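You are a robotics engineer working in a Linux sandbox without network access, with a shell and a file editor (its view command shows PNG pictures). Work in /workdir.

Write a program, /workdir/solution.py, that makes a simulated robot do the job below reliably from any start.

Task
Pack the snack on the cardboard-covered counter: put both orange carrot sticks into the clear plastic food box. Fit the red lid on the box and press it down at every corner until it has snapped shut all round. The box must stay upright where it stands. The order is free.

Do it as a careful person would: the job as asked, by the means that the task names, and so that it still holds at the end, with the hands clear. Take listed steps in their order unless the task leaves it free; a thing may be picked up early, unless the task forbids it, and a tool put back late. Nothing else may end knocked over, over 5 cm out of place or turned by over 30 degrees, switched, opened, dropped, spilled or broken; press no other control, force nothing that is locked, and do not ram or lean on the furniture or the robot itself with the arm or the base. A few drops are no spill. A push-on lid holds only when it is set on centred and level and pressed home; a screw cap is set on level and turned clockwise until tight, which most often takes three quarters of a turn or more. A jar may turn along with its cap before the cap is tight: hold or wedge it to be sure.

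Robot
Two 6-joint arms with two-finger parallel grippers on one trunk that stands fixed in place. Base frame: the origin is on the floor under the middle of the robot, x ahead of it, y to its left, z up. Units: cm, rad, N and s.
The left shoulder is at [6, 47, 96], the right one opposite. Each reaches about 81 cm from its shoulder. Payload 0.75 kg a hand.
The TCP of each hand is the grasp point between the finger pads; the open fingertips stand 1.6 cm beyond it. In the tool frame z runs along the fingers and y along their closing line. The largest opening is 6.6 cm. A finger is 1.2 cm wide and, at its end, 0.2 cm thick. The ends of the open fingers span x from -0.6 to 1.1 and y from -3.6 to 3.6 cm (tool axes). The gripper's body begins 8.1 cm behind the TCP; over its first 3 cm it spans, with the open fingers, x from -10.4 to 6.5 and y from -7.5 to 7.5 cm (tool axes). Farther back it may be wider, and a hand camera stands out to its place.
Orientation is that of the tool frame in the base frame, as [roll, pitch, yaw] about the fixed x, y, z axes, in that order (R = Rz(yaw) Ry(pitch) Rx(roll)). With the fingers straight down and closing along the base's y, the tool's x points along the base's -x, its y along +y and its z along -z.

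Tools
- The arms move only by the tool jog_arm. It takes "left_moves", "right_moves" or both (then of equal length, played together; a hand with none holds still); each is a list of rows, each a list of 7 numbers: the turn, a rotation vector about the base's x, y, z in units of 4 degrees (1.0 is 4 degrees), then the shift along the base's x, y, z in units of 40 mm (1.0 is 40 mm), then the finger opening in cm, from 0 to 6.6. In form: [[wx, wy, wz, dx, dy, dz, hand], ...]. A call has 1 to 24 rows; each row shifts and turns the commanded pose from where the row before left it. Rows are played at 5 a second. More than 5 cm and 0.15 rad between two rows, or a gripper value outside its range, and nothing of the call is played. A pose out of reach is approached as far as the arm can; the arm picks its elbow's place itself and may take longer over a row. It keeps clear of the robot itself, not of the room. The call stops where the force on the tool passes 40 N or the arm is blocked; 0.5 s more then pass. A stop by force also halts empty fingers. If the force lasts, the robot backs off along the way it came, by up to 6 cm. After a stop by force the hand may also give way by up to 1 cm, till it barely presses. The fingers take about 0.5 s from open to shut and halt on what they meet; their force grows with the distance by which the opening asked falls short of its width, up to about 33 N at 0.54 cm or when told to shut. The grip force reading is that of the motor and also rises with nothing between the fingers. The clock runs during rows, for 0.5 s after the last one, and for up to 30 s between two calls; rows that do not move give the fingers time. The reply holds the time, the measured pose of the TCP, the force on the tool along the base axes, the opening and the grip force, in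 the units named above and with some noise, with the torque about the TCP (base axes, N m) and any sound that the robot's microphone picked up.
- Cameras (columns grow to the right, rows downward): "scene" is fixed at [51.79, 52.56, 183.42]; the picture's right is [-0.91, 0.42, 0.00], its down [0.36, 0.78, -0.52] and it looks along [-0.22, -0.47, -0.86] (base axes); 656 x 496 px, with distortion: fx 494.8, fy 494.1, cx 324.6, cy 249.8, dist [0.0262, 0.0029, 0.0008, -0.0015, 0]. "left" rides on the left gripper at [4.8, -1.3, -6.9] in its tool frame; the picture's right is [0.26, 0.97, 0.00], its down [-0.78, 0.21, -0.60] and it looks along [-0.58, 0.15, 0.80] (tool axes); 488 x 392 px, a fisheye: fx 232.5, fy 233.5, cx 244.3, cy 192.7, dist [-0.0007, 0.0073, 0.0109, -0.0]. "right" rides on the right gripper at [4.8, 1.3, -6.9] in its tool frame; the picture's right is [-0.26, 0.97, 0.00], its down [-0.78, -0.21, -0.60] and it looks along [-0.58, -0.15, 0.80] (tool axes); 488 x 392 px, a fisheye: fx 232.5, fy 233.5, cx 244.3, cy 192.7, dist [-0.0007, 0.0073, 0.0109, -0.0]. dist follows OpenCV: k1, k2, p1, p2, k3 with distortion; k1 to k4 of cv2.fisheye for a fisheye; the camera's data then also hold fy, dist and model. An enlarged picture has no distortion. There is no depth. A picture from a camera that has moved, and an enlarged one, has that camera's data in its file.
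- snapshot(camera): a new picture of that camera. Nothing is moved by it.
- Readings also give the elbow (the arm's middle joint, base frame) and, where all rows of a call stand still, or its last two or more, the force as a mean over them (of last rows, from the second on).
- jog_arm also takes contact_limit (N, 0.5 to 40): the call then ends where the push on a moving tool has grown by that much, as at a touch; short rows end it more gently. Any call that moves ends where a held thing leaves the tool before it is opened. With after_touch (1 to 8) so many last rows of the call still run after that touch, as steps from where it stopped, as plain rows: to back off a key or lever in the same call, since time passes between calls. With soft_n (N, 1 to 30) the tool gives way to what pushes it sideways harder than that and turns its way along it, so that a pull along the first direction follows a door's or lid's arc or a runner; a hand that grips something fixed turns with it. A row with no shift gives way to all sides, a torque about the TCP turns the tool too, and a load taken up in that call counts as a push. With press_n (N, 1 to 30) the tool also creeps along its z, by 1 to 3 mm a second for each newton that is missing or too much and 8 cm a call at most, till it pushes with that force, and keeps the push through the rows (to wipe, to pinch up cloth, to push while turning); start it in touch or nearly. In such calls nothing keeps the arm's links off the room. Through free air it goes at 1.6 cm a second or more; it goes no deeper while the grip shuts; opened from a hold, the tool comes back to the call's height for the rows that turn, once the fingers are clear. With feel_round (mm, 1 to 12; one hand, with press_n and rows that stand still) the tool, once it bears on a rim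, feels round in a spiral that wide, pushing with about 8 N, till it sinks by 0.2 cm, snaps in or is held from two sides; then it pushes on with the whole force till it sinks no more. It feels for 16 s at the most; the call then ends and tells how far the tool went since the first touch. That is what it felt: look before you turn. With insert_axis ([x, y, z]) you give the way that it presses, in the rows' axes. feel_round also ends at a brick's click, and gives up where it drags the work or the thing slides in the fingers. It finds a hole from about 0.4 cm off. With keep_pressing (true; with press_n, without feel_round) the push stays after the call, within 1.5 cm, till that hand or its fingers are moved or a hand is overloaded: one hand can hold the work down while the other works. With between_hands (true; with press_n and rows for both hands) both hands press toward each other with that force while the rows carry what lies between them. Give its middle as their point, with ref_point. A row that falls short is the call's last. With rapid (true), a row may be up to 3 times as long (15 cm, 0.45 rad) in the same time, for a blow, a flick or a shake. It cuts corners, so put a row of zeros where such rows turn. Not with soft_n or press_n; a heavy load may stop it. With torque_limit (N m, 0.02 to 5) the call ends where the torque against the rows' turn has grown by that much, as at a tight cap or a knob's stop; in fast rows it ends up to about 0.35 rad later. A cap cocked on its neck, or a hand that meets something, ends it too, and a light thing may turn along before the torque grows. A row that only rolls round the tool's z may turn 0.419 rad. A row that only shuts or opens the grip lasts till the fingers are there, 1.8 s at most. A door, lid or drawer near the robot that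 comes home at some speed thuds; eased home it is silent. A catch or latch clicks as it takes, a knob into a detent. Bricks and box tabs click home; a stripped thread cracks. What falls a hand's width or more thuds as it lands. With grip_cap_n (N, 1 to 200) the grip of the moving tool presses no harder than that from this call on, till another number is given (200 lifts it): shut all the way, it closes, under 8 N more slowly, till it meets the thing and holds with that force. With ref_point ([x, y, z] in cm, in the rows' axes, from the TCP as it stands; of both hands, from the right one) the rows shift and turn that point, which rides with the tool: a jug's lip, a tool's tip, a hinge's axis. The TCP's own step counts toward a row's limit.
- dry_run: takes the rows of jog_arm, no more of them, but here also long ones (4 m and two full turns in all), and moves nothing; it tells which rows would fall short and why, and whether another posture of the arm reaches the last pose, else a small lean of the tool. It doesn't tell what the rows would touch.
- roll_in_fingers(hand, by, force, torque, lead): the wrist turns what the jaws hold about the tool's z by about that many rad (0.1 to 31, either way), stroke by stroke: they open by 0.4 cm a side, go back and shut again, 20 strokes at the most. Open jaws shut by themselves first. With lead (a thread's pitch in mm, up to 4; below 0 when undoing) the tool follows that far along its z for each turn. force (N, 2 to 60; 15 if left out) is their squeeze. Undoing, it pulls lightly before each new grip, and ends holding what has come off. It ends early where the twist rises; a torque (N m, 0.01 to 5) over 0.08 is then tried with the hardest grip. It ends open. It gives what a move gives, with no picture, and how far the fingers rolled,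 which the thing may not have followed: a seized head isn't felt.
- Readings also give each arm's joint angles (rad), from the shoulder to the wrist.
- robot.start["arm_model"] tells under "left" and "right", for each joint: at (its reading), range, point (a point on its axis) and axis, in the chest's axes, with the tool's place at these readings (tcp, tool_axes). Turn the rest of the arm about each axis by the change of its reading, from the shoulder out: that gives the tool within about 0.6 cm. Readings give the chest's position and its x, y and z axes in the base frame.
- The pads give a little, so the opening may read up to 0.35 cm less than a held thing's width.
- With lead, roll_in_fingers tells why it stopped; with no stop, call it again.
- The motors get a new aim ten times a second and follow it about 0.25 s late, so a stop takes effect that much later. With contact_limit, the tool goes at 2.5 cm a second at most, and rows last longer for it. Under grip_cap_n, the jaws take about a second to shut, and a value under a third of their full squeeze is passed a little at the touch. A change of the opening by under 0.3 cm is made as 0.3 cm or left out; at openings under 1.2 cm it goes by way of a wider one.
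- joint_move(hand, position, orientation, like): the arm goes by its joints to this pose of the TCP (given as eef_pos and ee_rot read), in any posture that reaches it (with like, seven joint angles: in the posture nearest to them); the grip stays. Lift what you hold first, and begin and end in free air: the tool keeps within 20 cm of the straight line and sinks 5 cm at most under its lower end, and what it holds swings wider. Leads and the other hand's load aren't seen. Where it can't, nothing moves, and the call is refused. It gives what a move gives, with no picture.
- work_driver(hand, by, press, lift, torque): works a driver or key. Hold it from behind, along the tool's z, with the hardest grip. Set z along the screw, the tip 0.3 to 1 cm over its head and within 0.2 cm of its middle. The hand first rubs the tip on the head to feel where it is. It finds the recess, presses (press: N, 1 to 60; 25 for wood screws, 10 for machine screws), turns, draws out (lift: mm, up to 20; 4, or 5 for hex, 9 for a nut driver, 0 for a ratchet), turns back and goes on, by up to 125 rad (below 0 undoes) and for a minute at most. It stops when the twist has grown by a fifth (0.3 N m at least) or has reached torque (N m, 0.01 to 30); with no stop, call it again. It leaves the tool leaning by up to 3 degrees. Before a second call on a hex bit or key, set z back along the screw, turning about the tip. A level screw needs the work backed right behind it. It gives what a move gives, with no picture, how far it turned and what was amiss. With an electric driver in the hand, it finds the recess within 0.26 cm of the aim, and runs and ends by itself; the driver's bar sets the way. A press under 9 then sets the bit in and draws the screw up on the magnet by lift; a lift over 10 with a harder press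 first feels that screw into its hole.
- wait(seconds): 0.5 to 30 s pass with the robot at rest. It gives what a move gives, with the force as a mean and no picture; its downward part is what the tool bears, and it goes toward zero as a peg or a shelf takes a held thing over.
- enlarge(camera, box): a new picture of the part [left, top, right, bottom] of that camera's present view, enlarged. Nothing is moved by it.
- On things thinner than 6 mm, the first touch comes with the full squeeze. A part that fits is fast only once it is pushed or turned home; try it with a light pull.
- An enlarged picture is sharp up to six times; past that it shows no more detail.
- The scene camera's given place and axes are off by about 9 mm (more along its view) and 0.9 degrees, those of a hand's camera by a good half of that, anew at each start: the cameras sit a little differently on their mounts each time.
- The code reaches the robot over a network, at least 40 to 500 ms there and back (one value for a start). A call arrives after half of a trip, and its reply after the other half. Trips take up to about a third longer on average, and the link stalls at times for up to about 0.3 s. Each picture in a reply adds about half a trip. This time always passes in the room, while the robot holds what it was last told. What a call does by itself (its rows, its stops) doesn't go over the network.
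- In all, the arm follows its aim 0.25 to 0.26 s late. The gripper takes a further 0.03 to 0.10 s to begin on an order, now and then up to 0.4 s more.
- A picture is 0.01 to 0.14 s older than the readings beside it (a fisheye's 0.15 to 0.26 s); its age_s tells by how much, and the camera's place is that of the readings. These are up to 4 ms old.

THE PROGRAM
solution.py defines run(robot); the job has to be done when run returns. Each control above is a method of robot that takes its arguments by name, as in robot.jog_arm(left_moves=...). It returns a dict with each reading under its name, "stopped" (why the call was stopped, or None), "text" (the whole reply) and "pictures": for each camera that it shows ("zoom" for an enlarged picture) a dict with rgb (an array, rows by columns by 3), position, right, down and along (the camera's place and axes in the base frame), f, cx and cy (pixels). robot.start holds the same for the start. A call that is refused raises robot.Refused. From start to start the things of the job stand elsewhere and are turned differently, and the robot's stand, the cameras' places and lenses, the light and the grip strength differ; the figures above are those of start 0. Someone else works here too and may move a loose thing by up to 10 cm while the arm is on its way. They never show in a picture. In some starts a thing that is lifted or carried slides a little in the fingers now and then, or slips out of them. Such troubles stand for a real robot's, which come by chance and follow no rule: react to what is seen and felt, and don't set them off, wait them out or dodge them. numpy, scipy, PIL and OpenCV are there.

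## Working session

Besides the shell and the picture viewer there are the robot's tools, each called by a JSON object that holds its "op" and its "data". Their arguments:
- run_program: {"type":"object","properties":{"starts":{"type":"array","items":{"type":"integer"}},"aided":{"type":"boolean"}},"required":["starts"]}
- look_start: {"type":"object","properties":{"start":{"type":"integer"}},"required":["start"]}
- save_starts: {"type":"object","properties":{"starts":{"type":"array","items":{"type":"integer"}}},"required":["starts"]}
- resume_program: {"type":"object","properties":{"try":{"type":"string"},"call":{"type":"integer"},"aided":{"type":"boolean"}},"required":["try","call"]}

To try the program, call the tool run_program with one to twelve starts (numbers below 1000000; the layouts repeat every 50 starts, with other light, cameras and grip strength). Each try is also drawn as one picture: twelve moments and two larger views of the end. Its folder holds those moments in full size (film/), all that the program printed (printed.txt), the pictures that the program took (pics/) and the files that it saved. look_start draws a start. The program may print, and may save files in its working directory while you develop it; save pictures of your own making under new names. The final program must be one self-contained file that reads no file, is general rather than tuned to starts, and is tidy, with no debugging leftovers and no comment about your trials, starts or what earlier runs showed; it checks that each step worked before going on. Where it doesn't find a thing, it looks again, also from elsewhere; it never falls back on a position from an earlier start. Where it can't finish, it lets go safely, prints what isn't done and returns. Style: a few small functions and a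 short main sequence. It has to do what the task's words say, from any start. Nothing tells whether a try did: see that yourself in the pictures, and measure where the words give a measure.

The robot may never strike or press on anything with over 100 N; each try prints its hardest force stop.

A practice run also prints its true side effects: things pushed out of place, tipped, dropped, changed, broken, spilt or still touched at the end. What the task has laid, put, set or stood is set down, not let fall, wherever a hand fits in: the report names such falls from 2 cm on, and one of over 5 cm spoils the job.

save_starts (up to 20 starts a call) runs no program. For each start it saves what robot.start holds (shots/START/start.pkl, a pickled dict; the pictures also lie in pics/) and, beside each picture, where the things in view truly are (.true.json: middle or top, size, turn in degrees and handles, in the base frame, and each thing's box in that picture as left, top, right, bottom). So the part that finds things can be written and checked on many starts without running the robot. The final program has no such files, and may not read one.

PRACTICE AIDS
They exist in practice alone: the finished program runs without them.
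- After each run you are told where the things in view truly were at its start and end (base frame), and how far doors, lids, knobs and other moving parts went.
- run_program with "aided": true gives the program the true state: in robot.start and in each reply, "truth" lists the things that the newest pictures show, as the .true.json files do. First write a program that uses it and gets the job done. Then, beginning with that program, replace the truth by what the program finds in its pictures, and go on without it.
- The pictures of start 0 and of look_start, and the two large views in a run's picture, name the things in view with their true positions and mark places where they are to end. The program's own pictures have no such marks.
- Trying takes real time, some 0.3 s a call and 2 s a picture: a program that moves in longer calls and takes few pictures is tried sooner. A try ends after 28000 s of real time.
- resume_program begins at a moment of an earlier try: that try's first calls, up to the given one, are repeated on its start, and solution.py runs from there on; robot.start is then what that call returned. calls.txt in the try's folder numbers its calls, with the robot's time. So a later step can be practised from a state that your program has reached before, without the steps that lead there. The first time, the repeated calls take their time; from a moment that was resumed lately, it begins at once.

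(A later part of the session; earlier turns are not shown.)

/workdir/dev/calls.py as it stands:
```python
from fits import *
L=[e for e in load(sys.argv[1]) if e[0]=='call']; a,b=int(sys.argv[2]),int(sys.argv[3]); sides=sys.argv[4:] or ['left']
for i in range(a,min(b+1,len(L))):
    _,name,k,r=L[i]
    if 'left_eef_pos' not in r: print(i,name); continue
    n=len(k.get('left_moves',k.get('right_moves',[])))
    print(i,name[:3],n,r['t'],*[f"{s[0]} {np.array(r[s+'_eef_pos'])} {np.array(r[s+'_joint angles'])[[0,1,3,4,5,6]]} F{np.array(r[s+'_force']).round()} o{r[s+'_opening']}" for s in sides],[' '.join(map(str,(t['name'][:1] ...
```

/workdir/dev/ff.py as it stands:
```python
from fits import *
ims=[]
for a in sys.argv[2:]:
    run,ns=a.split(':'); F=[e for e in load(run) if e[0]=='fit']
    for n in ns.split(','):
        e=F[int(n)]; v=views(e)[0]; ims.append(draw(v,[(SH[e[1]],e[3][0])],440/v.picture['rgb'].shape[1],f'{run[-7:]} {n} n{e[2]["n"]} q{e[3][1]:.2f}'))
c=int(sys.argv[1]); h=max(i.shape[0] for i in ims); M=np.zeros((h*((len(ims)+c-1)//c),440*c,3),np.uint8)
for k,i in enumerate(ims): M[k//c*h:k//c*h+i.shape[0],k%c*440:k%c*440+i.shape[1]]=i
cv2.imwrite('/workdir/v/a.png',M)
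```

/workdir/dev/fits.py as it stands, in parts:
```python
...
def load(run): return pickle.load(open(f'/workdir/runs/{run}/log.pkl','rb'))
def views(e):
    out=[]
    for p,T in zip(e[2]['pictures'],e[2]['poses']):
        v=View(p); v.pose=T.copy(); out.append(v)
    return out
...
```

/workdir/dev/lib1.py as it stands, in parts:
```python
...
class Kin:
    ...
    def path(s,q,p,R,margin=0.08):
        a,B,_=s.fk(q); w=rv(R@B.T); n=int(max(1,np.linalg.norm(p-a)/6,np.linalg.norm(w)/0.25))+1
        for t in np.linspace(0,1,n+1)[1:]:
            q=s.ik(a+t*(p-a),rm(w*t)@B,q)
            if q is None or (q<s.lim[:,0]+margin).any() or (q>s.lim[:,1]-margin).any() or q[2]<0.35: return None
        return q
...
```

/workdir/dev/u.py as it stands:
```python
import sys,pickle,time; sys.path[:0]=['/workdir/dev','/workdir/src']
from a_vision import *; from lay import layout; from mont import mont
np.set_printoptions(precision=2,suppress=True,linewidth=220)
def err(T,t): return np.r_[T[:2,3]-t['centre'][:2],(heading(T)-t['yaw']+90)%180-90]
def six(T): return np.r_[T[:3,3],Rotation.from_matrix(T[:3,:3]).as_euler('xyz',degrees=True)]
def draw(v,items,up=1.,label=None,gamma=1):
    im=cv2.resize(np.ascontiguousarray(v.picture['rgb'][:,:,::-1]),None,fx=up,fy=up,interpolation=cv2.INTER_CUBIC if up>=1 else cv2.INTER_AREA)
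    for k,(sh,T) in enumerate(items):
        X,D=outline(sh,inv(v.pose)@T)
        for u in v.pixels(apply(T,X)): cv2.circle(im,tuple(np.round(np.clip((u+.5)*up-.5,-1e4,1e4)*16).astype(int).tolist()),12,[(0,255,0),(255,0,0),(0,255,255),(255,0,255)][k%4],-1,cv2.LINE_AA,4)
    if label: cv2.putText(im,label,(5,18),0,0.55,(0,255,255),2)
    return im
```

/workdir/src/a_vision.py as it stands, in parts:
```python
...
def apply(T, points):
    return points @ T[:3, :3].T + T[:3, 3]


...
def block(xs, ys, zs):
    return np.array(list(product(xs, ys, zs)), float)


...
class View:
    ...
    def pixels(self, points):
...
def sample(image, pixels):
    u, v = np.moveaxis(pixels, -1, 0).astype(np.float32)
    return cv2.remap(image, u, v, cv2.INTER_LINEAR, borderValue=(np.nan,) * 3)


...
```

View /workdir/v/a.png

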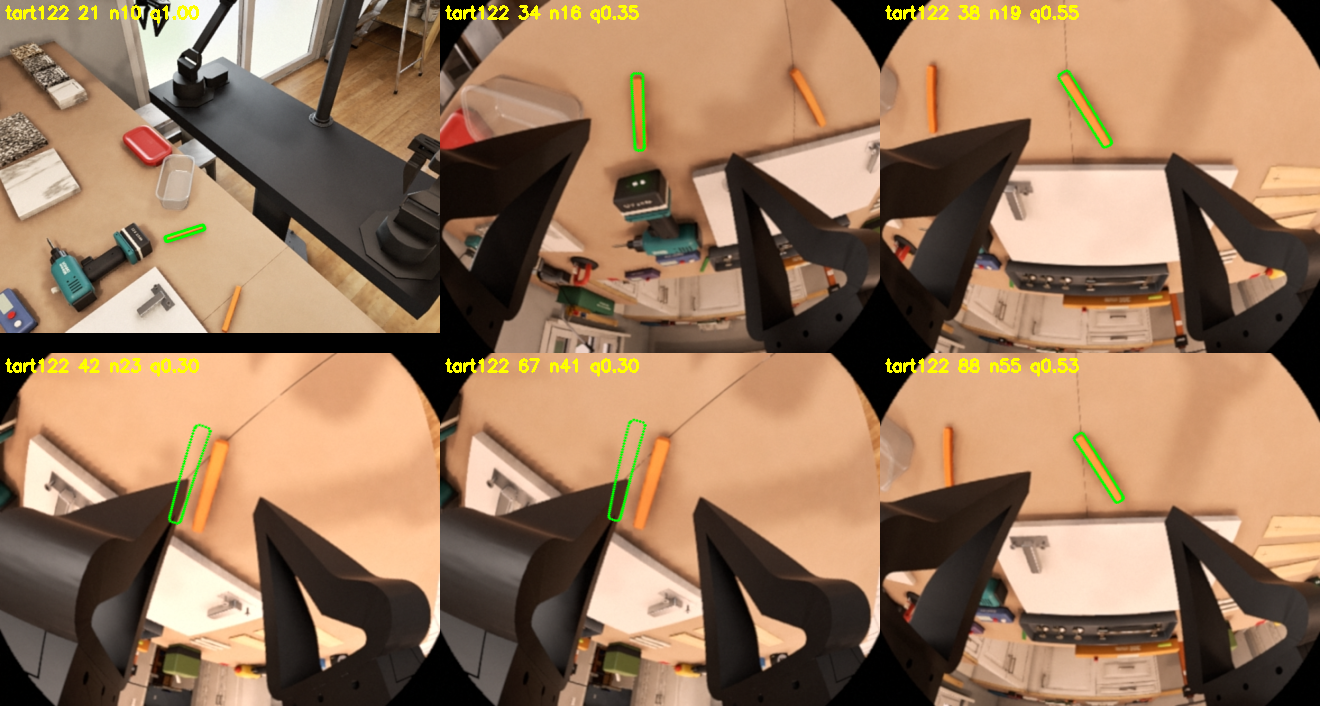

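```bash
cd /workdir/dev; ls ../runs | tr '\n' ' ' | cut -c1-3000; du -sh ../runs; cat > t66.py <<'E'
from fits import *
import glob,os
rows=[]
for d in sorted(glob.glob('../runs/04[2]_*')+glob.glob('../runs/02[69]_*')):
    run=os.path.basename(d); L=load(run); seen=set()
    for e in L:
        if e[0]!='fit' or e[1]!='orange' or e[3][1]<0.3: continue
        p=e[2]['pictures'][0]; cam=(p.get('model'),round(p['f'],1),e[2]['reach'])
        if cam in seen or e[2]['reach'] not in (1.2,0.6): continue
        v=views(e)[0]; T=e[3][0]
        def col(P):
            c=sample(v.rgb,v.pixels(apply(T,P))[None])[0]; return np.nanmedian(c,0)
        c=col(block(np.linspace(-4,4,9),[0],[-.2])); s=col(block(np.linspace(-5,5,9),[-3,-2.5,2.5,3],[-1.1]))
        if not c[0]>1.5*c[2]: continue
        seen.add(cam); rows.append((run[4:],cam,c,s,e[3][1]))
for r in rows:
    c,s=r[2]+8,r[3]+8
    print(r[0],r[1][0] or 'scene',r[1][1],r[1][2],r[2].round(),r[3].round(),'carrot g/r %.2f b/r %.2f card g/r %.2f b/r %.2f q %.2f'%(c[1]/c[0],c[2]/c[0],s[1]/s[0],s[2]/s[0],r[4]))
E
python3 t66.py
```

```text
003_start10 004_start10 005_start10 006_start10 007_start10 008_start10 009_start10 009_start22 009_start4 010_start10 011_start10 011_start20 011_start22 011_start4 012_start0 012_start1 012_start10 012_start11 012_start2 012_start3 012_start4 012_start5 012_start6 012_start7 012_start8 012_start9 013_start10 014_start0 014_start1 014_start11 014_start12 014_start2 014_start3 014_start4 014_start5 014_start6 014_start7 014_start8 014_start9 015_start10 016_start10 017_start10 017_start2 017_start20 017_start4 018_start10 018_start2 018_start20 018_start4 019_start1 019_start13 019_start2 019_start20 019_start22 019_start8 020_start1 020_start13 020_start22 020_start26 020_start8 020_start9 021_start0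 021_start1 021_start13 021_start16 021_start26 021_start5 021_start8 021_start9 022_start1 023_start1 024_start8 025_start0 025_start1 025_start16 025_start20 025_start27 025_start33 025_start8 025_start9 026_start52 026_start53 026_start54 026_start56 026_start57 026_start60 026_start61 026_start62 026_start63 026_start64 029_start53 029_start57 029_start60 029_start61 029_start62 029_start63 029_start65 029_start67 030_start61 031_start61 032_start63 033_start63 034_start63 035_start63 036_start63 037_start102 037_start103 037_start105 037_start107 037_start113 037_start115 037_start118 037_start121 038_start102 039_start102 040_start102 041_start102 042_start104 042_start106 042_start108 042_start110 042_start112 042_start114 042_start116 042_start119 042_start122 042_start124 
4.7G	../runs
start52 radial 533.2 1.2 [221. 138.  63.] [176. 145. 114.] carrot g/r 0.64 b/r 0.31 card g/r 0.83 b/r 0.67 q 0.61
start52 fisheye 232.5 1.2 [198. 135.  60.] [162. 142. 115.] carrot g/r 0.70 b/r 0.33 card g/r 0.88 b/r 0.73 q 1.00
start52 fisheye 232.5 0.6 [195. 123.  54.] [132. 107.  82.] carrot g/r 0.64 b/r 0.31 card g/r 0.82 b/r 0.64 q 1.00
start53 radial 660.6 1.2 [186. 115.  55.] [140. 119. 100.] carrot g/r 0.63 b/r 0.32 card g/r 0.86 b/r 0.73 q 0.82
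start53 fisheye 232.5 1.2 [167. 100.  42.] [123. 103.  85.] carrot g/r 0.62 b/r 0.29 card g/r 0.85 b/r 0.71 q 0.73
start53 fisheye 232.5 0.6 [169. 121.  92.] [114.  96.  82.] carrot g/r 0.73 b/r 0.57 card g/r 0.85 b/r 0.73 q 0.48
start54 radial 514.9 1.2 [214. 137.  63.] [179. 154. 123.] carrot g/r 0.65 b/r 0.32 card g/r 0.86 b/r 0.70 q 0.60
start54 fisheye 232.5 1.2 [231. 149.  65.] [197. 164. 136.] carrot g/r 0.66 b/r 0.31 card g/r 0.84 b/r 0.70 q 0.67
start54 fisheye 232.5 0.6 [230. 150.  67.] [179. 145. 116.] carrot g/r 0.66 b/r 0.32 card g/r 0.82 b/r 0.66 q 0.85
start56 radial 614.5 1.2 [249. 176.  92.] [216. 188. 170.] carrot g/r 0.72 b/r 0.39 card g/r 0.88 b/r 0.80 q 0.95
start56 fisheye 232.5 1.2 [250. 180.  85.] [219. 193. 169.] carrot g/r 0.73 b/r 0.36 card g/r 0.89 b/r 0.78 q 0.98
start56 fisheye 232.5 0.6 [235. 152.  69.] [207. 179. 154.] carrot g/r 0.66 b/r 0.32 card g/r 0.87 b/r 0.75 q 0.77
start57 radial 670.2 1.2 [199. 134.  64.] [169. 152. 132.] carrot g/r 0.69 b/r 0.35 card g/r 0.90 b/r 0.79 q 0.73
start57 fisheye 232.5 1.2 [188. 128.  58.] [158. 144. 126.] carrot g/r 0.69 b/r 0.34 card g/r 0.92 b/r 0.81 q 0.96
start57 fisheye 232.5 0.6 [187. 118.  58.] [145. 130. 113.] carrot g/r 0.65 b/r 0.34 card g/r 0.90 b/r 0.79 q 0.67
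start60 radial 670.2 1.2 [255. 202.  98.] [255. 215. 167.] carrot g/r 0.80 b/r 0.40 card g/r 0.85 b/r 0.66 q 0.52
start60 fisheye 232.5 1.2 [255. 175.  69.] [234. 203. 146.] carrot g/r 0.70 b/r 0.29 card g/r 0.87 b/r 0.63 q 0.62
start60 fisheye 232.5 0.6 [255. 222. 118.] [238. 201. 145.] carrot g/r 0.88 b/r 0.48 card g/r 0.85 b/r 0.62 q 0.58
start61 radial 523.0 1.2 [192. 117.  53.] [156. 130. 107.] carrot g/r 0.62 b/r 0.30 card g/r 0.84 b/r 0.70 q 0.55
start61 fisheye 232.5 1.2 [199. 120.  50.] [162. 136. 112.] carrot g/r 0.62 b/r 0.28 card g/r 0.85 b/r 0.70 q 0.64
start61 fisheye 232.5 0.6 [196. 113.  42.] [146. 117.  98.] carrot g/r 0.59 b/r 0.25 card g/r 0.81 b/r 0.69 q 0.60
start62 radial 597.3 1.2 [217. 155.  81.] [185. 166. 152.] carrot g/r 0.72 b/r 0.39 card g/r 0.90 b/r 0.83 q 0.94
start62 fisheye 232.5 1.2 [250. 178.  86.] [213. 189. 166.] carrot g/r 0.72 b/r 0.37 card g/r 0.89 b/r 0.79 q 0.84
start62 fisheye 232.5 0.6 [236. 154.  72.] [192. 164. 143.] carrot g/r 0.67 b/r 0.33 card g/r 0.86 b/r 0.76 q 0.94
start63 radial 653.9 1.2 [242. 153.  68.] [203. 172. 144.] carrot g/r 0.64 b/r 0.31 card g/r 0.85 b/r 0.72 q 0.98
start63 fisheye 232.5 1.2 [220. 147.  68.] [187. 159. 132.] carrot g/r 0.68 b/r 0.33 card g/r 0.86 b/r 0.72 q 1.00
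start63 fisheye 232.5 0.6 [219. 137.  61.] [174. 141. 115.] carrot g/r 0.64 b/r 0.30 card g/r 0.82 b/r 0.68 q 0.96
start64 radial 577.6 1.2 [224. 125.  51.] [186. 141. 106.] carrot g/r 0.57 b/r 0.25 card g/r 0.77 b/r 0.59 q 0.60
start64 fisheye 232.5 1.2 [216. 131.  56.] [178. 145. 113.] carrot g/r 0.62 b/r 0.29 card g/r 0.82 b/r 0.65 q 0.78
start64 fisheye 232.5 0.6 [216. 128.  58.] [161. 129. 103.] carrot g/r 0.61 b/r 0.30 card g/r 0.81 b/r 0.66 q 0.97
start53 radial 660.6 1.2 [186. 115.  55.] [140. 118.  99.] carrot g/r 0.64 b/r 0.33 card g/r 0.85 b/r 0.73 q 0.91
start53 fisheye 232.5 1.2 [168. 104.  45.] [125. 104.  86.] carrot g/r 0.63 b/r 0.30 card g/r 0.85 b/r 0.71 q 1.00
start53 fisheye 232.5 0.6 [152.  94.  67.] [105.  89.  76.] carrot g/r 0.64 b/r 0.47 card g/r 0.86 b/r 0.74 q 0.56
start57 radial 670.2 1.2 [200. 136.  65.] [169. 152. 132.] carrot g/r 0.69 b/r 0.35 card g/r 0.90 b/r 0.79 q 1.00
start57 fisheye 232.5 1.2 [189. 130.  59.] [159. 147. 132.] carrot g/r 0.70 b/r 0.34 card g/r 0.93 b/r 0.84 q 0.99
start57 fisheye 232.5 0.6 [186. 118.  61.] [143. 127. 110.] carrot g/r 0.65 b/r 0.36 card g/r 0.89 b/r 0.78 q 0.70
start60 radial 670.2 1.2 [255. 203.  98.] [255. 215. 167.] carrot g/r 0.80 b/r 0.40 card g/r 0.85 b/r 0.66 q 0.96
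start60 fisheye 232.5 1.2 [255. 200.  86.] [240. 213. 163.] carrot g/r 0.79 b/r 0.36 card g/r 0.89 b/r 0.69 q 0.93
start60 fisheye 232.5 0.6 [251. 187.  98.] [209. 174. 125.] carrot g/r 0.75 b/r 0.41 card g/r 0.84 b/r 0.62 q 0.72
start61 radial 523.0 1.2 [191. 117.  52.] [157. 130. 107.] carrot g/r 0.63 b/r 0.30 card g/r 0.84 b/r 0.70 q 0.85
start61 fisheye 232.5 1.2 [200. 121.  51.] [162. 135. 111.] carrot g/r 0.62 b/r 0.28 card g/r 0.84 b/r 0.70 q 0.87
start61 fisheye 232.5 0.6 [198. 129.  75.] [149. 123. 100.] carrot g/r 0.66 b/r 0.40 card g/r 0.83 b/r 0.69 q 0.56
start62 radial 597.3 1.2 [217. 155.  81.] [185. 165. 151.] carrot g/r 0.72 b/r 0.39 card g/r 0.90 b/r 0.82 q 1.00
start62 fisheye 232.5 1.2 [249. 175.  83.] [214. 191. 167.] carrot g/r 0.71 b/r 0.36 card g/r 0.90 b/r 0.79 q 1.00
start62 fisheye 232.5 0.6 [228. 143.  68.] [181. 153. 132.] carrot g/r 0.64 b/r 0.32 card g/r 0.85 b/r 0.74 q 0.85
start63 radial 653.9 1.2 [241. 153.  69.] [203. 172. 143.] carrot g/r 0.64 b/r 0.31 card g/r 0.85 b/r 0.72 q 0.99
start63 fisheye 232.5 1.2 [230. 156.  75.] [198. 170. 143.] carrot g/r 0.69 b/r 0.35 card g/r 0.86 b/r 0.73 q 0.94
start63 fisheye 232.5 0.6 [223. 140.  64.] [177. 144. 118.] carrot g/r 0.64 b/r 0.31 card g/r 0.82 b/r 0.68 q 0.92
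start65 radial 646.0 1.2 [248. 160.  72.] [212. 177. 140.] carrot g/r 0.66 b/r 0.31 card g/r 0.84 b/r 0.67 q 0.86
start65 fisheye 232.5 1.2 [218. 157.  73.] [185. 167. 142.] carrot g/r 0.73 b/r 0.36 card g/r 0.91 b/r 0.78 q 1.00
start65 fisheye 232.5 0.6 [210. 132.  57.] [175. 150. 125.] carrot g/r 0.64 b/r 0.30 card g/r 0.87 b/r 0.73 q 0.99
start67 radial 670.2 1.2 [215. 139.  62.] [179. 152. 124.] carrot g/r 0.66 b/r 0.31 card g/r 0.85 b/r 0.71 q 1.00
start67 fisheye 232.5 1.2 [224. 144.  64.] [189. 160. 134.] carrot g/r 0.66 b/r 0.31 card g/r 0.85 b/r 0.72 q 1.00
start67 fisheye 232.5 0.6 [190. 113.  51.] [150. 125. 102.] carrot g/r 0.61 b/r 0.30 card g/r 0.84 b/r 0.70 q 0.94
start104 radial 462.4 1.2 [216. 133.  62.] [173. 136. 100.] carrot g/r 0.63 b/r 0.31 card g/r 0.80 b/r 0.60 q 0.98
start104 fisheye 232.5 1.2 [250. 151.  62.] [209. 166. 122.] carrot g/r 0.62 b/r 0.27 card g/r 0.80 b/r 0.60 q 0.71
start104 fisheye 232.5 0.6 [226. 136.  59.] [160. 119.  84.] carrot g/r 0.61 b/r 0.28 card g/r 0.75 b/r 0.55 q 0.53
start106 radial 556.6 1.2 [251. 163.  72.] [224. 184. 142.] carrot g/r 0.66 b/r 0.31 card g/r 0.83 b/r 0.64 q 0.75
start106 fisheye 232.5 1.2 [252. 159.  66.] [214. 172. 129.] carrot g/r 0.64 b/r 0.28 card g/r 0.81 b/r 0.62 q 0.48
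start106 fisheye 232.5 0.6 [246. 142.  59.] [195. 151. 114.] carrot g/r 0.59 b/r 0.26 card g/r 0.79 b/r 0.60 q 0.63
start108 radial 521.7 1.2 [242. 170.  79.] [189. 156. 122.] carrot g/r 0.71 b/r 0.35 card g/r 0.83 b/r 0.66 q 0.76
start108 fisheye 232.5 1.2 [231. 158.  71.] [187. 161. 133.] carrot g/r 0.70 b/r 0.33 card g/r 0.86 b/r 0.72 q 0.67
start108 fisheye 232.5 0.6 [232. 152.  65.] [161. 126.  94.] carrot g/r 0.67 b/r 0.31 card g/r 0.80 b/r 0.61 q 0.81
start110 radial 642.2 1.2 [98. 37.  7.] [158. 125. 101.] carrot g/r 0.42 b/r 0.14 card g/r 0.80 b/r 0.66 q 0.71
start110 fisheye 232.5 1.2 [208. 122.  55.] [163. 132. 108.] carrot g/r 0.60 b/r 0.29 card g/r 0.82 b/r 0.68 q 0.96
start110 fisheye 232.5 0.6 [188. 103.  43.] [104.  78.  60.] carrot g/r 0.57 b/r 0.26 card g/r 0.76 b/r 0.60 q 0.97
start112 radial 670.2 1.2 [195. 126.  63.] [171. 144. 113.] carrot g/r 0.66 b/r 0.35 card g/r 0.85 b/r 0.68 q 0.98
start112 fisheye 232.5 1.2 [216. 134.  55.] [180. 146. 110.] carrot g/r 0.63 b/r 0.28 card g/r 0.82 b/r 0.63 q 0.66
start112 fisheye 232.5 0.6 [218. 122.  53.] [163. 126.  94.] carrot g/r 0.57 b/r 0.27 card g/r 0.78 b/r 0.59 q 0.74
start114 radial 670.2 1.2 [230. 147.  67.] [174. 137. 112.] carrot g/r 0.65 b/r 0.31 card g/r 0.80 b/r 0.66 q 0.84
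start114 fisheye 232.5 1.2 [188. 109.  47.] [134. 108.  92.] carrot g/r 0.60 b/r 0.28 card g/r 0.82 b/r 0.71 q 0.56
start114 fisheye 232.5 0.6 [187. 101.  46.] [126.  97.  80.] carrot g/r 0.56 b/r 0.28 card g/r 0.79 b/r 0.66 q 0.60
start116 radial 577.6 1.2 [237. 151.  67.] [200. 167. 132.] carrot g/r 0.65 b/r 0.31 card g/r 0.84 b/r 0.67 q 0.90
start116 fisheye 232.5 1.2 [232. 148.  65.] [193. 160. 129.] carrot g/r 0.65 b/r 0.30 card g/r 0.84 b/r 0.68 q 0.98
start116 fisheye 232.5 0.6 [220. 131.  57.] [178. 145. 117.] carrot g/r 0.61 b/r 0.28 card g/r 0.82 b/r 0.67 q 0.94
start119 radial 530.1 1.2 [224. 131.  57.] [187. 147. 109.] carrot g/r 0.60 b/r 0.28 card g/r 0.79 b/r 0.60 q 0.94
start119 fisheye 232.5 1.2 [213. 122.  49.] [176. 136. 101.] carrot g/r 0.59 b/r 0.26 card g/r 0.78 b/r 0.59 q 0.71
start119 fisheye 232.5 0.6 [208. 122.  53.] [131.  95.  70.] carrot g/r 0.60 b/r 0.28 card g/r 0.74 b/r 0.56 q 0.83
start122 radial 509.2 1.2 [247. 167.  75.] [212. 178. 140.] carrot g/r 0.68 b/r 0.33 card g/r 0.85 b/r 0.67 q 0.79
start122 fisheye 232.5 1.2 [235. 133.  50.] [204. 151. 109.] carrot g/r 0.58 b/r 0.24 card g/r 0.75 b/r 0.55 q 0.35
start122 fisheye 232.5 0.6 [255. 152.  61.] [223. 164. 121.] carrot g/r 0.61 b/r 0.26 card g/r 0.75 b/r 0.56 q 0.46
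start124 radial 670.2 1.2 [224. 148.  74.] [193. 167. 139.] carrot g/r 0.67 b/r 0.35 card g/r 0.87 b/r 0.73 q 1.00
start124 fisheye 232.5 1.2 [229. 151.  69.] [195. 168. 137.] carrot g/r 0.67 b/r 0.33 card g/r 0.86 b/r 0.72 q 0.98
start124 fisheye 232.5 0.6 [191. 105.  43.] [163. 131. 105.] carrot g/r 0.57 b/r 0.26 card g/r 0.82 b/r 0.66 q 0.80
```

```bash
cd /workdir/dev; cat > t67.py <<'E'
from fits import *
import glob,os
def est(rgb):
    r,g,b=rgb[::3,::3].transpose(2,0,1)+8
    card=(r>80)&(b>0.5*r)&(b<0.88*r)&(np.abs(2*g-r-b)<0.14*r)
    return np.median((g/r)[card]),np.median((b/r)[card]),card.mean()
for d in sorted(glob.glob('../runs/04[2]_*')+glob.glob('../runs/029_*')):
    run=os.path.basename(d); L=load(run); out={}
    for e in L:
        if e[0]!='call': continue
        for cam,p in e[3].get('pictures',{}).items():
            if e[1] not in('snapshot','enlarge'): continue
            out.setdefault(cam,[]).append(est(p['rgb'].astype(np.float32)))
    print(run[4:],' | '.join('%s g %.2f-%.2f b %.2f-%.2f n %.2f'%(c[0],*np.percentile(np.array(v)[:,0],[0,100]),*np.percentile(np.array(v)[:,1],[0,100]),np.min(np.array(v)[:,2])) for c,v in sorted(out.items())))
E
python3 t67.py
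```

```text
start53 l g 0.85-0.89 b 0.72-0.80 n 0.17 | r g 0.83-0.85 b 0.69-0.75 n 0.16 | s g 0.84-0.85 b 0.71-0.72 n 0.42 | z g 0.87-0.89 b 0.75-0.79 n 0.41
start57 l g 0.83-0.89 b 0.67-0.78 n 0.23 | r g 0.79-0.88 b 0.63-0.77 n 0.13 | s g 0.89-0.89 b 0.74-0.74 n 0.30 | z g 0.83-0.84 b 0.68-0.69 n 0.54
start60 l g 0.85-0.89 b 0.61-0.69 n 0.32 | r g 0.86-0.91 b 0.65-0.77 n 0.21 | s g 0.83-0.84 b 0.65-0.65 n 0.53 | z g 0.84-0.86 b 0.61-0.63 n 0.48
start61 l g 0.80-0.88 b 0.64-0.76 n 0.23 | r g 0.82-0.84 b 0.69-0.76 n 0.14 | s g 0.82-0.82 b 0.66-0.66 n 0.44 | z g 0.82-0.84 b 0.68-0.70 n 0.62
start62 l g 0.86-0.89 b 0.73-0.77 n 0.21 | r g 0.82-0.87 b 0.70-0.77 n 0.24 | s g 0.87-0.87 b 0.78-0.78 n 0.34 | z g 0.87-0.87 b 0.74-0.75 n 0.47
start63 l g 0.85-0.87 b 0.71-0.75 n 0.35 | r g 0.82-0.87 b 0.70-0.74 n 0.22 | s g 0.85-0.85 b 0.71-0.72 n 0.35 | z g 0.82-0.83 b 0.68-0.70 n 0.60
start65 l g 0.86-0.89 b 0.70-0.75 n 0.22 | r g 0.82-0.92 b 0.65-0.82 n 0.23 | s g 0.83-0.84 b 0.67-0.68 n 0.60 | z g 0.86-0.88 b 0.69-0.73 n 0.61
start67 l g 0.85-0.89 b 0.70-0.76 n 0.25 | r g 0.80-0.85 b 0.64-0.74 n 0.16 | s g 0.86-0.87 b 0.72-0.72 n 0.52 | z g 0.84-0.86 b 0.70-0.73 n 0.57
start104 l g 0.80-0.83 b 0.59-0.66 n 0.48 | r g 0.79-0.91 b 0.59-0.78 n 0.29 | s g 0.80-0.80 b 0.59-0.59 n 0.51 | z g 0.78-0.79 b 0.57-0.58 n 0.56
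start106 l g 0.76-0.85 b 0.55-0.70 n 0.25 | r g 0.76-0.87 b 0.55-0.74 n 0.24 | s g 0.80-0.80 b 0.57-0.57 n 0.49 | z g 0.76-0.79 b 0.56-0.60 n 0.50
start108 l g 0.79-0.88 b 0.60-0.73 n 0.30 | r g 0.77-0.84 b 0.58-0.67 n 0.27 | s g 0.83-0.83 b 0.63-0.63 n 0.50 | z g 0.84-0.85 b 0.68-0.69 n 0.58
start110 l g 0.83-0.89 b 0.69-0.80 n 0.22 | r g 0.80-0.88 b 0.66-0.77 n 0.16 | s g 0.87-0.87 b 0.74-0.74 n 0.31 | z g 0.83-0.85 b 0.70-0.73 n 0.62
start112 l g 0.80-0.83 b 0.60-0.67 n 0.28 | r g 0.78-0.83 b 0.59-0.66 n 0.28 | s g 0.83-0.83 b 0.65-0.65 n 0.53 | z g 0.81-0.81 b 0.61-0.62 n 0.54
start114 l g 0.84-0.87 b 0.72-0.78 n 0.30 | r g 0.78-0.81 b 0.66-0.69 n 0.31 | s g 0.82-0.82 b 0.66-0.66 n 0.46 | z g 0.84-0.84 b 0.73-0.74 n 0.52
start116 l g 0.81-0.84 b 0.64-0.70 n 0.35 | r g 0.80-0.82 b 0.63-0.66 n 0.31 | s g 0.82-0.82 b 0.64-0.64 n 0.53 | z g 0.81-0.82 b 0.64-0.65 n 0.49
start119 l g 0.77-0.80 b 0.58-0.62 n 0.33 | r g 0.73-0.80 b 0.53-0.64 n 0.19 | s g 0.78-0.78 b 0.59-0.59 n 0.48 | z g 0.78-0.78 b 0.59-0.60 n 0.56
start122 l g 0.76-0.80 b 0.58-0.66 n 0.42 | r g 0.84-0.84 b 0.67-0.68 n 0.46 | s g 0.84-0.84 b 0.67-0.67 n 0.54
start124 l g 0.83-0.86 b 0.67-0.71 n 0.22 | r g 0.82-0.91 b 0.67-0.81 n 0.20 | s g 0.84-0.84 b 0.68-0.69 n 0.52 | z g 0.85-0.85 b 0.69-0.70 n 0.46
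```

```bash
cd /workdir; grep -v "stick plan" runs/042_start114/out.txt | cut -c1-200 | sed -n '/sticks seen 1.08/,$p' | head -75
```

```text
! sticks seen 1.08 2 166.9
find lid [ 32.89 -14.85  94.52   0.     0.    90.33] right 98 170.4
    sight box [34.91  2.49 98.1   3.09 -1.97 24.89] m 0.97
    sight lid [ 30.95 -16.71  93.98   1.79   3.77  90.21] m 0.89
  found [ 31.49 -15.56  93.94   0.     0.    90.21] [(31.0, -17.0, 93.3, -90.0, 0)] skew [ 0.15 -1.29 -0.04]
  lid plan -20 0 0 [0, 0] True
    sight box [34.77  1.34 98.45 -3.11 -1.86 22.18] m 0.46
    sight box [ 37.34   3.53  98.73   0.01 -10.84 119.74] m 0.23
  watch [34.16  1.77 97.64  0.6   0.29 21.79] 0.68
  close lid [ 31.76 -16.32  94.77  12.79  -0.82  88.92] 0.52 [(31.0, -17.0, 93.3, -90.0, 0)]
  close lid [ 31.3  -16.4   94.52  13.25   0.24  89.22] 0.41 [(31.0, -17.0, 93.3, -90.0, 0)]
  close lid [ 31.21 -16.37  94.47  13.22   0.44  89.24] 0.41 [(31.0, -17.0, 93.3, -90.0, 0)]
   >> 121 213.7 ['stopped in row 3 (right hand): the force on the tool passed its limit at 43 N (the readings are from after the stop); the commanded pose is now the measured one']
! the right arm was stopped: stopped in row 3 (right hand): the force on the tool passed its limit at 43 N (the readings are from after the stop); the commanded pose is now the measured one 121 213.7
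find lid [ 32.89 -14.87  94.58   0.     0.    90.2 ] right 126 226.9
    sight box [35.17  2.46 98.23  2.75 -3.64 24.66] m 0.91
    sight lid [ 30.82 -16.81  94.01   1.31   3.42  90.16] m 0.93
  found [ 31.21 -15.77  93.92   0.     0.    90.16] [(31.0, -17.0, 93.3, -90.0, 0)] skew [-0.45 -0.43 -0.06]
  lid plan -20 0 0 [0, 0] True
    sight box [34.1   1.94 97.66  0.28 -0.33 22.48] m 0.54
    sight box [ 37.02   3.47  97.06   0.85 -12.5  120.65] m 0.17
  watch [34.16  1.68 97.68  0.42  0.56 21.72] 0.78
  close lid [ 31.86 -16.35  95.08  13.3   -0.33  88.81] 0.51 [(31.0, -17.0, 93.3, -90.0, 0)]
  close lid [ 31.35 -16.5   94.7   14.84   0.79  89.06] 0.41 [(31.0, -17.0, 93.3, -90.0, 0)]
  close lid [ 31.28 -16.45  94.64  15.02   1.08  89.11] 0.39 [(31.0, -17.0, 93.3, -90.0, 0)]
! the lid is no longer where it was 150 267.9
   >> 152 274.6 ['stopped in row 4 (right hand): the force on the tool passed its limit at 40 N (the readings are from after the stop); the commanded pose is now the measured one']
! the right arm was stopped: stopped in row 4 (right hand): the force on the tool passed its limit at 40 N (the readings are from after the stop); the commanded pose is now the measured one
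find lid [ 32.85 -14.97  94.72   0.     0.    90.16] right 156 282.9
    sight box [34.98  2.31 97.99  2.79 -2.42 24.64] m 0.97
    sight lid [ 30.94 -16.89  94.03   1.28   3.46  90.17] m 0.91
  found [ 31.35 -15.77  93.98   0.     0.    90.17] [(31.0, -17.0, 93.3, -90.0, 0)] skew [-0.53 -0.66 -0.08]
  lid plan -20 0 0 [0, 0] True
    sight box [34.04  1.87 97.73 -0.01  0.3  22.27] m 0.55
    sight box [ 37.36   2.67  96.31   1.04 -10.9  120.53] m 0.16
    sight box [ 35.79   5.77  99.82   1.4  -17.2  119.92] m 0.15
  watch [34.23  1.75 97.63  0.52  0.27 21.77] 0.73
  close lid [ 31.95 -17.24  95.15  14.23  -0.26  88.47] 0.52 [(31.0, -17.0, 93.3, -90.0, 0)]
  close lid [ 31.44 -16.6   94.69  14.06   1.53  89.64] 0.41 [(31.0, -17.0, 93.3, -90.0, 0)]
   >> 178 324.6 ['stopped in row 3 (right hand): the force on the tool passed its limit at 40 N (the readings are from after the stop); the commanded pose is now the measured one']
! the right arm was stopped: stopped in row 3 (right hand): the force on the tool passed its limit at 40 N (the readings are from after the stop); the commanded pose is now the measured one 178 324.6
find lid [ 32.92 -14.78  94.37   0.     0.    90.26] right 183 338.0
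    sight box [35.04  2.3  98.04  2.34 -2.57 24.68] m 0.96
    sight lid [ 30.91 -16.79  94.04   1.37   2.91  90.13] m 0.94
  found [ 31.34 -15.88  93.97   0.     0.    90.13] [(31.0, -17.0, 93.3, -90.0, 0)] skew [-0.81 -0.67 -0.1 ]
  lid plan -20 0 0 [0, 0] True
    sight box [34.15  1.81 97.57 -4.68  1.44 25.56] m 0.42
    sight box [ 37.53   2.5   96.14   0.36 -10.19 120.37] m 0.18
    sight box [ 35.8    5.87  99.95   0.62 -17.14 119.62] m 0.14
! the left camera does not find the box 192 358.6
find lid [ 32.86 -14.94  94.67   0.     0.    90.22] right 195 370.5
    sight box [35.04  2.23 98.04  2.1  -2.61 24.57] m 0.90
    sight lid [ 30.89 -16.78  94.02   2.37   4.17  90.16] m 0.89
  found [ 31.65 -15.45  93.96   0.     0.    90.16] [(31.0, -17.0, 93.3, -90.0, 0)] skew [ 0.37 -1.52 -0.09]
  lid plan -20 0 0 [0, 0] True
    sight box [34.17  1.8  97.59 -3.34  1.48 24.31] m 0.46
    sight box [ 38.45   0.62  94.03   1.29  -6.5  120.66] m 0.18
    sight box [ 35.72   5.86  99.93   0.55 -16.69 119.96] m 0.14
  watch [34.21  2.74 96.67  3.92 -1.06 21.67] 0.76
  close lid [ 31.81 -16.26  94.81  11.91  -1.1   88.83] 0.51 [(31.0, -17.0, 93.3, -90.0, 0)]
  close lid [ 31.3  -16.43  94.52  13.2    0.01  89.14] 0.40 [(31.0, -17.0, 93.3, -90.0, 0)]
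! the lid is no longer where it was 215 407.3
find lid [ 32.68 -15.52  95.66   0.     0.    89.74] right 220 421.2
    sight box [35.2   2.44 98.19  2.72 -3.71 24.62] m 0.94
    sight lid [ 30.93 -16.82  94.02   2.75   3.54  90.24] m 0.88
  found [ 31.87 -15.6   94.03   0.     0.    90.24] [(31.0, -17.0, 93.3, -90.0, 0)] skew [-0.09 -2.02 -0.11]
  lid plan -20 0 0 [0, 0] True
    sight box [34.21  2.82 96.8   1.79 -0.72 22.84] m 0.51
    sight box [ 37.33   4.01  95.82  -1.16 -13.39 120.35] m 0.17
  watch [34.35  2.17 97.25  1.63 -0.61 21.77] 0.79
  close lid [ 31.62 -16.23  94.53  14.71  -0.47  88.82] 0.56 [(31.0, -17.0, 93.3, -90.0, 0)]
   >> 239 463.9 ['stopped in row 5 (right hand): the force on the tool passed its limit at 40 N (the readings are from after the stop); the commanded pose is now the measured one']
! the right arm was stopped: stopped in row 5 (right hand): the force on the tool passed its limit at 40 N (the readings are from after the stop); the commanded pose is now the measured one 239 463.9
find lid [ 32.86 -14.92  94.64   0.     0.    90.16] right 244 477.4
    sight box [35.35  2.39 98.2   2.23 -3.82 24.66] m 0.95
```

```bash
cd /workdir/dev; python3 calls.py 042_start114 104 124 right | cut -c1-200; python3 fits.py 042_start114 | awk '$3>=104 && $3<=124' | grep -v orange | tail -22
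```

```text
104 snapshot
105 jog 22 191.9 r [ 31.   -15.52 111.38] [0.88 0.27 1.03 0.04 1.97 0.02] F[ 9. 10.  4.] o6.6 ['f 35.2 1.3 94.5 -156 0', 'l 31.0 -17.0 93.3 -90 0'] 
106 wai 0 193.1 r [ 30.99 -15.54 111.39] [0.88 0.27 1.03 0.04 1.97 0.02] F[ 8. 10.  4.] o6.6 ['f 35.2 1.3 94.5 -156 0', 'l 31.0 -17.0 93.3 -90 0'] 
107 snapshot
108 wai 0 200.0 r [ 30.98 -15.59 111.47] [0.88 0.27 1.03 0.04 1.97 0.02] F[7. 7. 2.] o6.6 ['f 35.2 1.3 94.5 -156 0', 'l 31.0 -17.0 93.3 -90 0'] 
109 snapshot
110 enlarge
111 jog 16 204.4 r [ 41.89 -18.17  98.19] [ 0.4   0.81  0.88  0.81  2.09 -0.79] F[7. 1. 6.] o3.2 ['f 35.2 1.3 94.5 -156 0', 'l 31.0 -17.0 93.3 -90 0'] 
112 jog 2 205.5 r [ 41.97 -18.02  97.69] [ 0.41  0.83  0.85  0.79  2.1  -0.81] F[-26. -12.  -3.] o3.2 ['f 35.2 1.3 94.5 -156 0', 'l 31.0 -17.0 93.3 -90 0'] 
113 wai 0 206.6 r [ 41.99 -18.02  97.69] [ 0.41  0.83  0.85  0.79  2.1  -0.81] F[-24.  -9.  -3.] o3.2 ['f 35.2 1.3 94.5 -156 0', 'l 31.0 -17.0 93.3 -90 0'] 
114 snapshot
115 jog 4 208.4 r [ 39.58 -17.59  95.57] [ 0.41  0.83  1.03  0.9   2.08 -0.82] F[26.  7. 15.] o3.2 ['f 35.2 1.3 94.5 -156 0', 'l 31.0 -17.0 93.3 -90 0'] 
116 wai 0 209.5 r [ 39.57 -17.59  95.59] [ 0.41  0.83  1.03  0.9   2.08 -0.82] F[26.  7. 15.] o3.2 ['f 35.2 1.3 94.5 -156 0', 'l 31.0 -17.0 93.3 -90 0'] 
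117 snapshot
118 jog 3 211.0 r [ 38.01 -17.33  95.44] [ 0.43  0.78  1.13  0.88  2.04 -0.83] F[29.  3. 21.] o3.2 ['f 35.2 1.3 94.5 -156 0', 'l 31.0 -17.0 93.3 -90 0'] 
119 wai 0 212.2 r [ 37.98 -17.33  95.43] [ 0.43  0.78  1.13  0.88  2.04 -0.83] F[28.  3. 22.] o3.2 ['f 35.2 1.3 94.5 -156 0', 'l 31.0 -17.0 93.3 -90 0'] 
120 snapshot
121 jog 4 213.7 r [ 37.96 -17.34  95.47] [ 0.43  0.78  1.13  0.88  2.04 -0.83] F[-1. -0.  1.] o3.2 ['f 35.2 1.3 94.5 -156 0', 'l 31.0 -17.0 93.3 -90 0'] stopped in row 3 (right hand): the force on the
122 jog 21 218.6 r [ 37.96 -17.33  95.47] [ 0.43  0.78  1.13  0.88  2.04 -0.83] F[ 0. -1. -1.] o3.2 ['f 35.2 1.3 94.5 -156 0', 'l 31.0 -17.0 93.3 -90 0'] 
123 jog 4 220.0 r [ 41.36 -18.67  96.87] [ 0.38  0.87  0.91  0.91  2.15 -0.74] F[-26.  -9.  -1.] o3.2 ['f 35.2 1.3 94.5 -156 0', 'l 31.0 -17.0 93.3 -90 0'] 
124 jog 4 221.5 r [ 41.23 -18.61 104.2 ] [ 0.36  0.74  0.89  1.01  2.16 -0.58] F[ 0.  0. -7.] o3.2 ['f 35.2 1.3 94.5 -156 0', 'l 31.0 -17.0 93.3 -90 0'] 
105 red 104 [ 30.95 -16.71  93.98   1.8    3.81  90.22] 0.87 1.2
106 red 104 [ 30.95 -16.68  91.65 178.62   5.56  90.26] 0.60 1.2
107 red 104 [ 30.95 -16.71  93.98   1.79   3.77  90.21] 0.87 1.2
108 red 104 [ 30.95 -16.68  91.65 178.72   5.59  90.27] 0.61 1.2
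109 red 104 [ 30.96 -16.71  93.99   1.83   3.77  90.21] 0.87 1.2
110 red 104 [ 30.95 -16.68  91.66 178.82   5.66  90.25] 0.60 1.2
111 red 104 [ 29.63 -15.57  97.67  -3.67   3.5   90.8 ] 0.32 1.2
112 red 104 [ 29.72 -15.41  95.53 179.33   1.82  90.51] 0.28 1.2
113 pale 107 [ 36.25   5.59 100.81  -1.21 -14.28 119.58] 0.33 1.2
114 pale 107 [34.8   1.33 98.41 -4.28 -1.25 22.97] 0.58 1.2
115 pale 107 [34.77  1.34 98.45 -3.11 -1.86 22.18] 0.63 1.2
116 pale 107 [ 36.25   5.6  100.81  -1.22 -14.27 119.64] 0.32 1.2
117 pale 107 [ 36.25   5.6  100.81  -1.15 -14.28 119.6 ] 0.33 1.2
118 pale 107 [ 36.25   5.59 100.8   -1.12 -14.25 119.68] 0.33 1.2
119 pale 107 [34.77  1.35 98.46 -3.12 -1.87 22.18] 0.63 1.2
120 pale 107 [ 36.23   5.62 100.84  -1.27 -14.32 119.56] 0.33 1.2
121 pale 107 [ 37.34   3.53  98.73   0.01 -10.84 119.74] 0.30 1.2
122 pale 107 [ 37.94   2.43  97.58   0.32  -8.88 120.04] 0.29 1.2
123 pale 110 [34.16  1.77 97.64  0.6   0.29 21.79] 0.68 0.8
124 red 114 [ 31.76 -16.32  94.77  12.79  -0.82  88.92] 0.52 3
125 red 117 [ 31.3  -16.4   94.52  13.25   0.24  89.22] 0.41 0.6
126 red 120 [ 31.21 -16.37  94.47  13.22   0.44  89.24] 0.41 0.6
```

View /workdir/runs/042_start114/film.png

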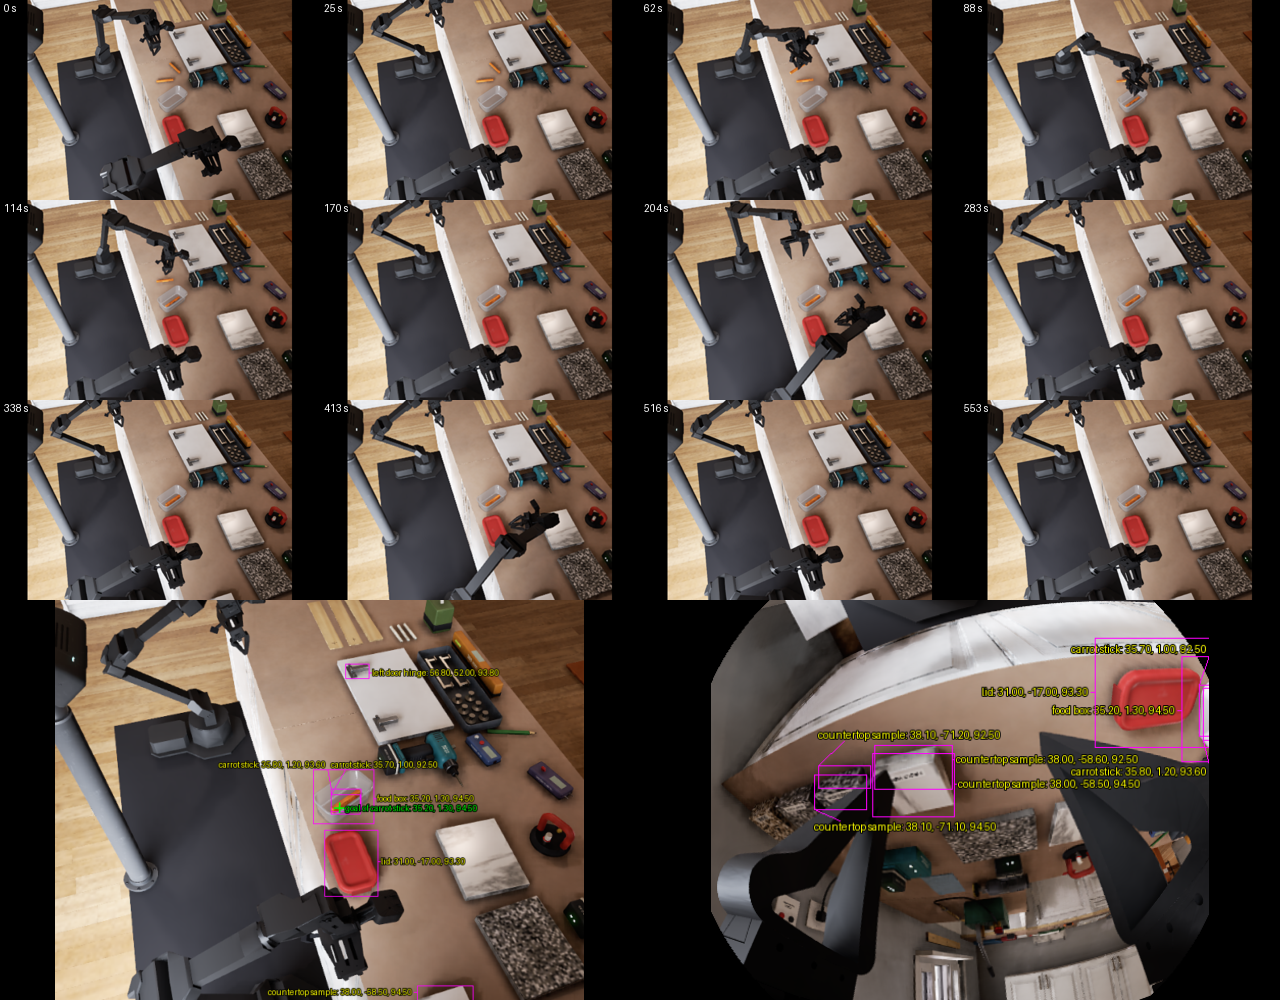

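```bash
cd /workdir/dev; python3 ff.py 3 042_start114:124,125,126,115,114,123; grep -h "lid plan" ../runs/0[234]*/out.txt | sort | uniq -c | sort -rn
```

```text
     41   lid plan 0 0 180 [180, 180] True
     20   lid plan -20 0 0 [0, 0] True
      4   lid plan -28 0 0 [0, 0] True
      4   lid plan -20 0 180 [0, 0] True
      3   lid plan 0 2 180 [180, 180] True
      3   lid plan 0 -2 180 [180, 180] True
      3   lid plan -28 0 0 [0, 0]
      2   lid plan -28 2 0 [0, 0] True
      2   lid plan -28 2 0 [0, 0]
      2   lid plan -28 0 180 [180, 180] True
      2   lid plan -28 -2 180 [180, 180] True
      1   lid plan 28 3.5 0 [180, 180]
      1   lid plan 28 2 0 [180, 180]
      1   lid plan 28 0 180 [180, 180] True
      1   lid plan 20 0 0 [180, 180]
      1   lid plan 10 0 180 [180, 180] True
      1   lid plan 0 0 180 [180, 180]
      1   lid plan 0 0 180 [0, 0] True
      1   lid plan 0 0 0 [180, 0] False
      1   lid plan -20 0 180 [0, 0]
      1   lid plan -20 0 0 [0, 0]
      1   lid plan -10 0 180 [180, 180] True
      1   lid plan -10 0 0 [0, 0] True
      1   lid plan -10 -2 180 [180, 180] True
```

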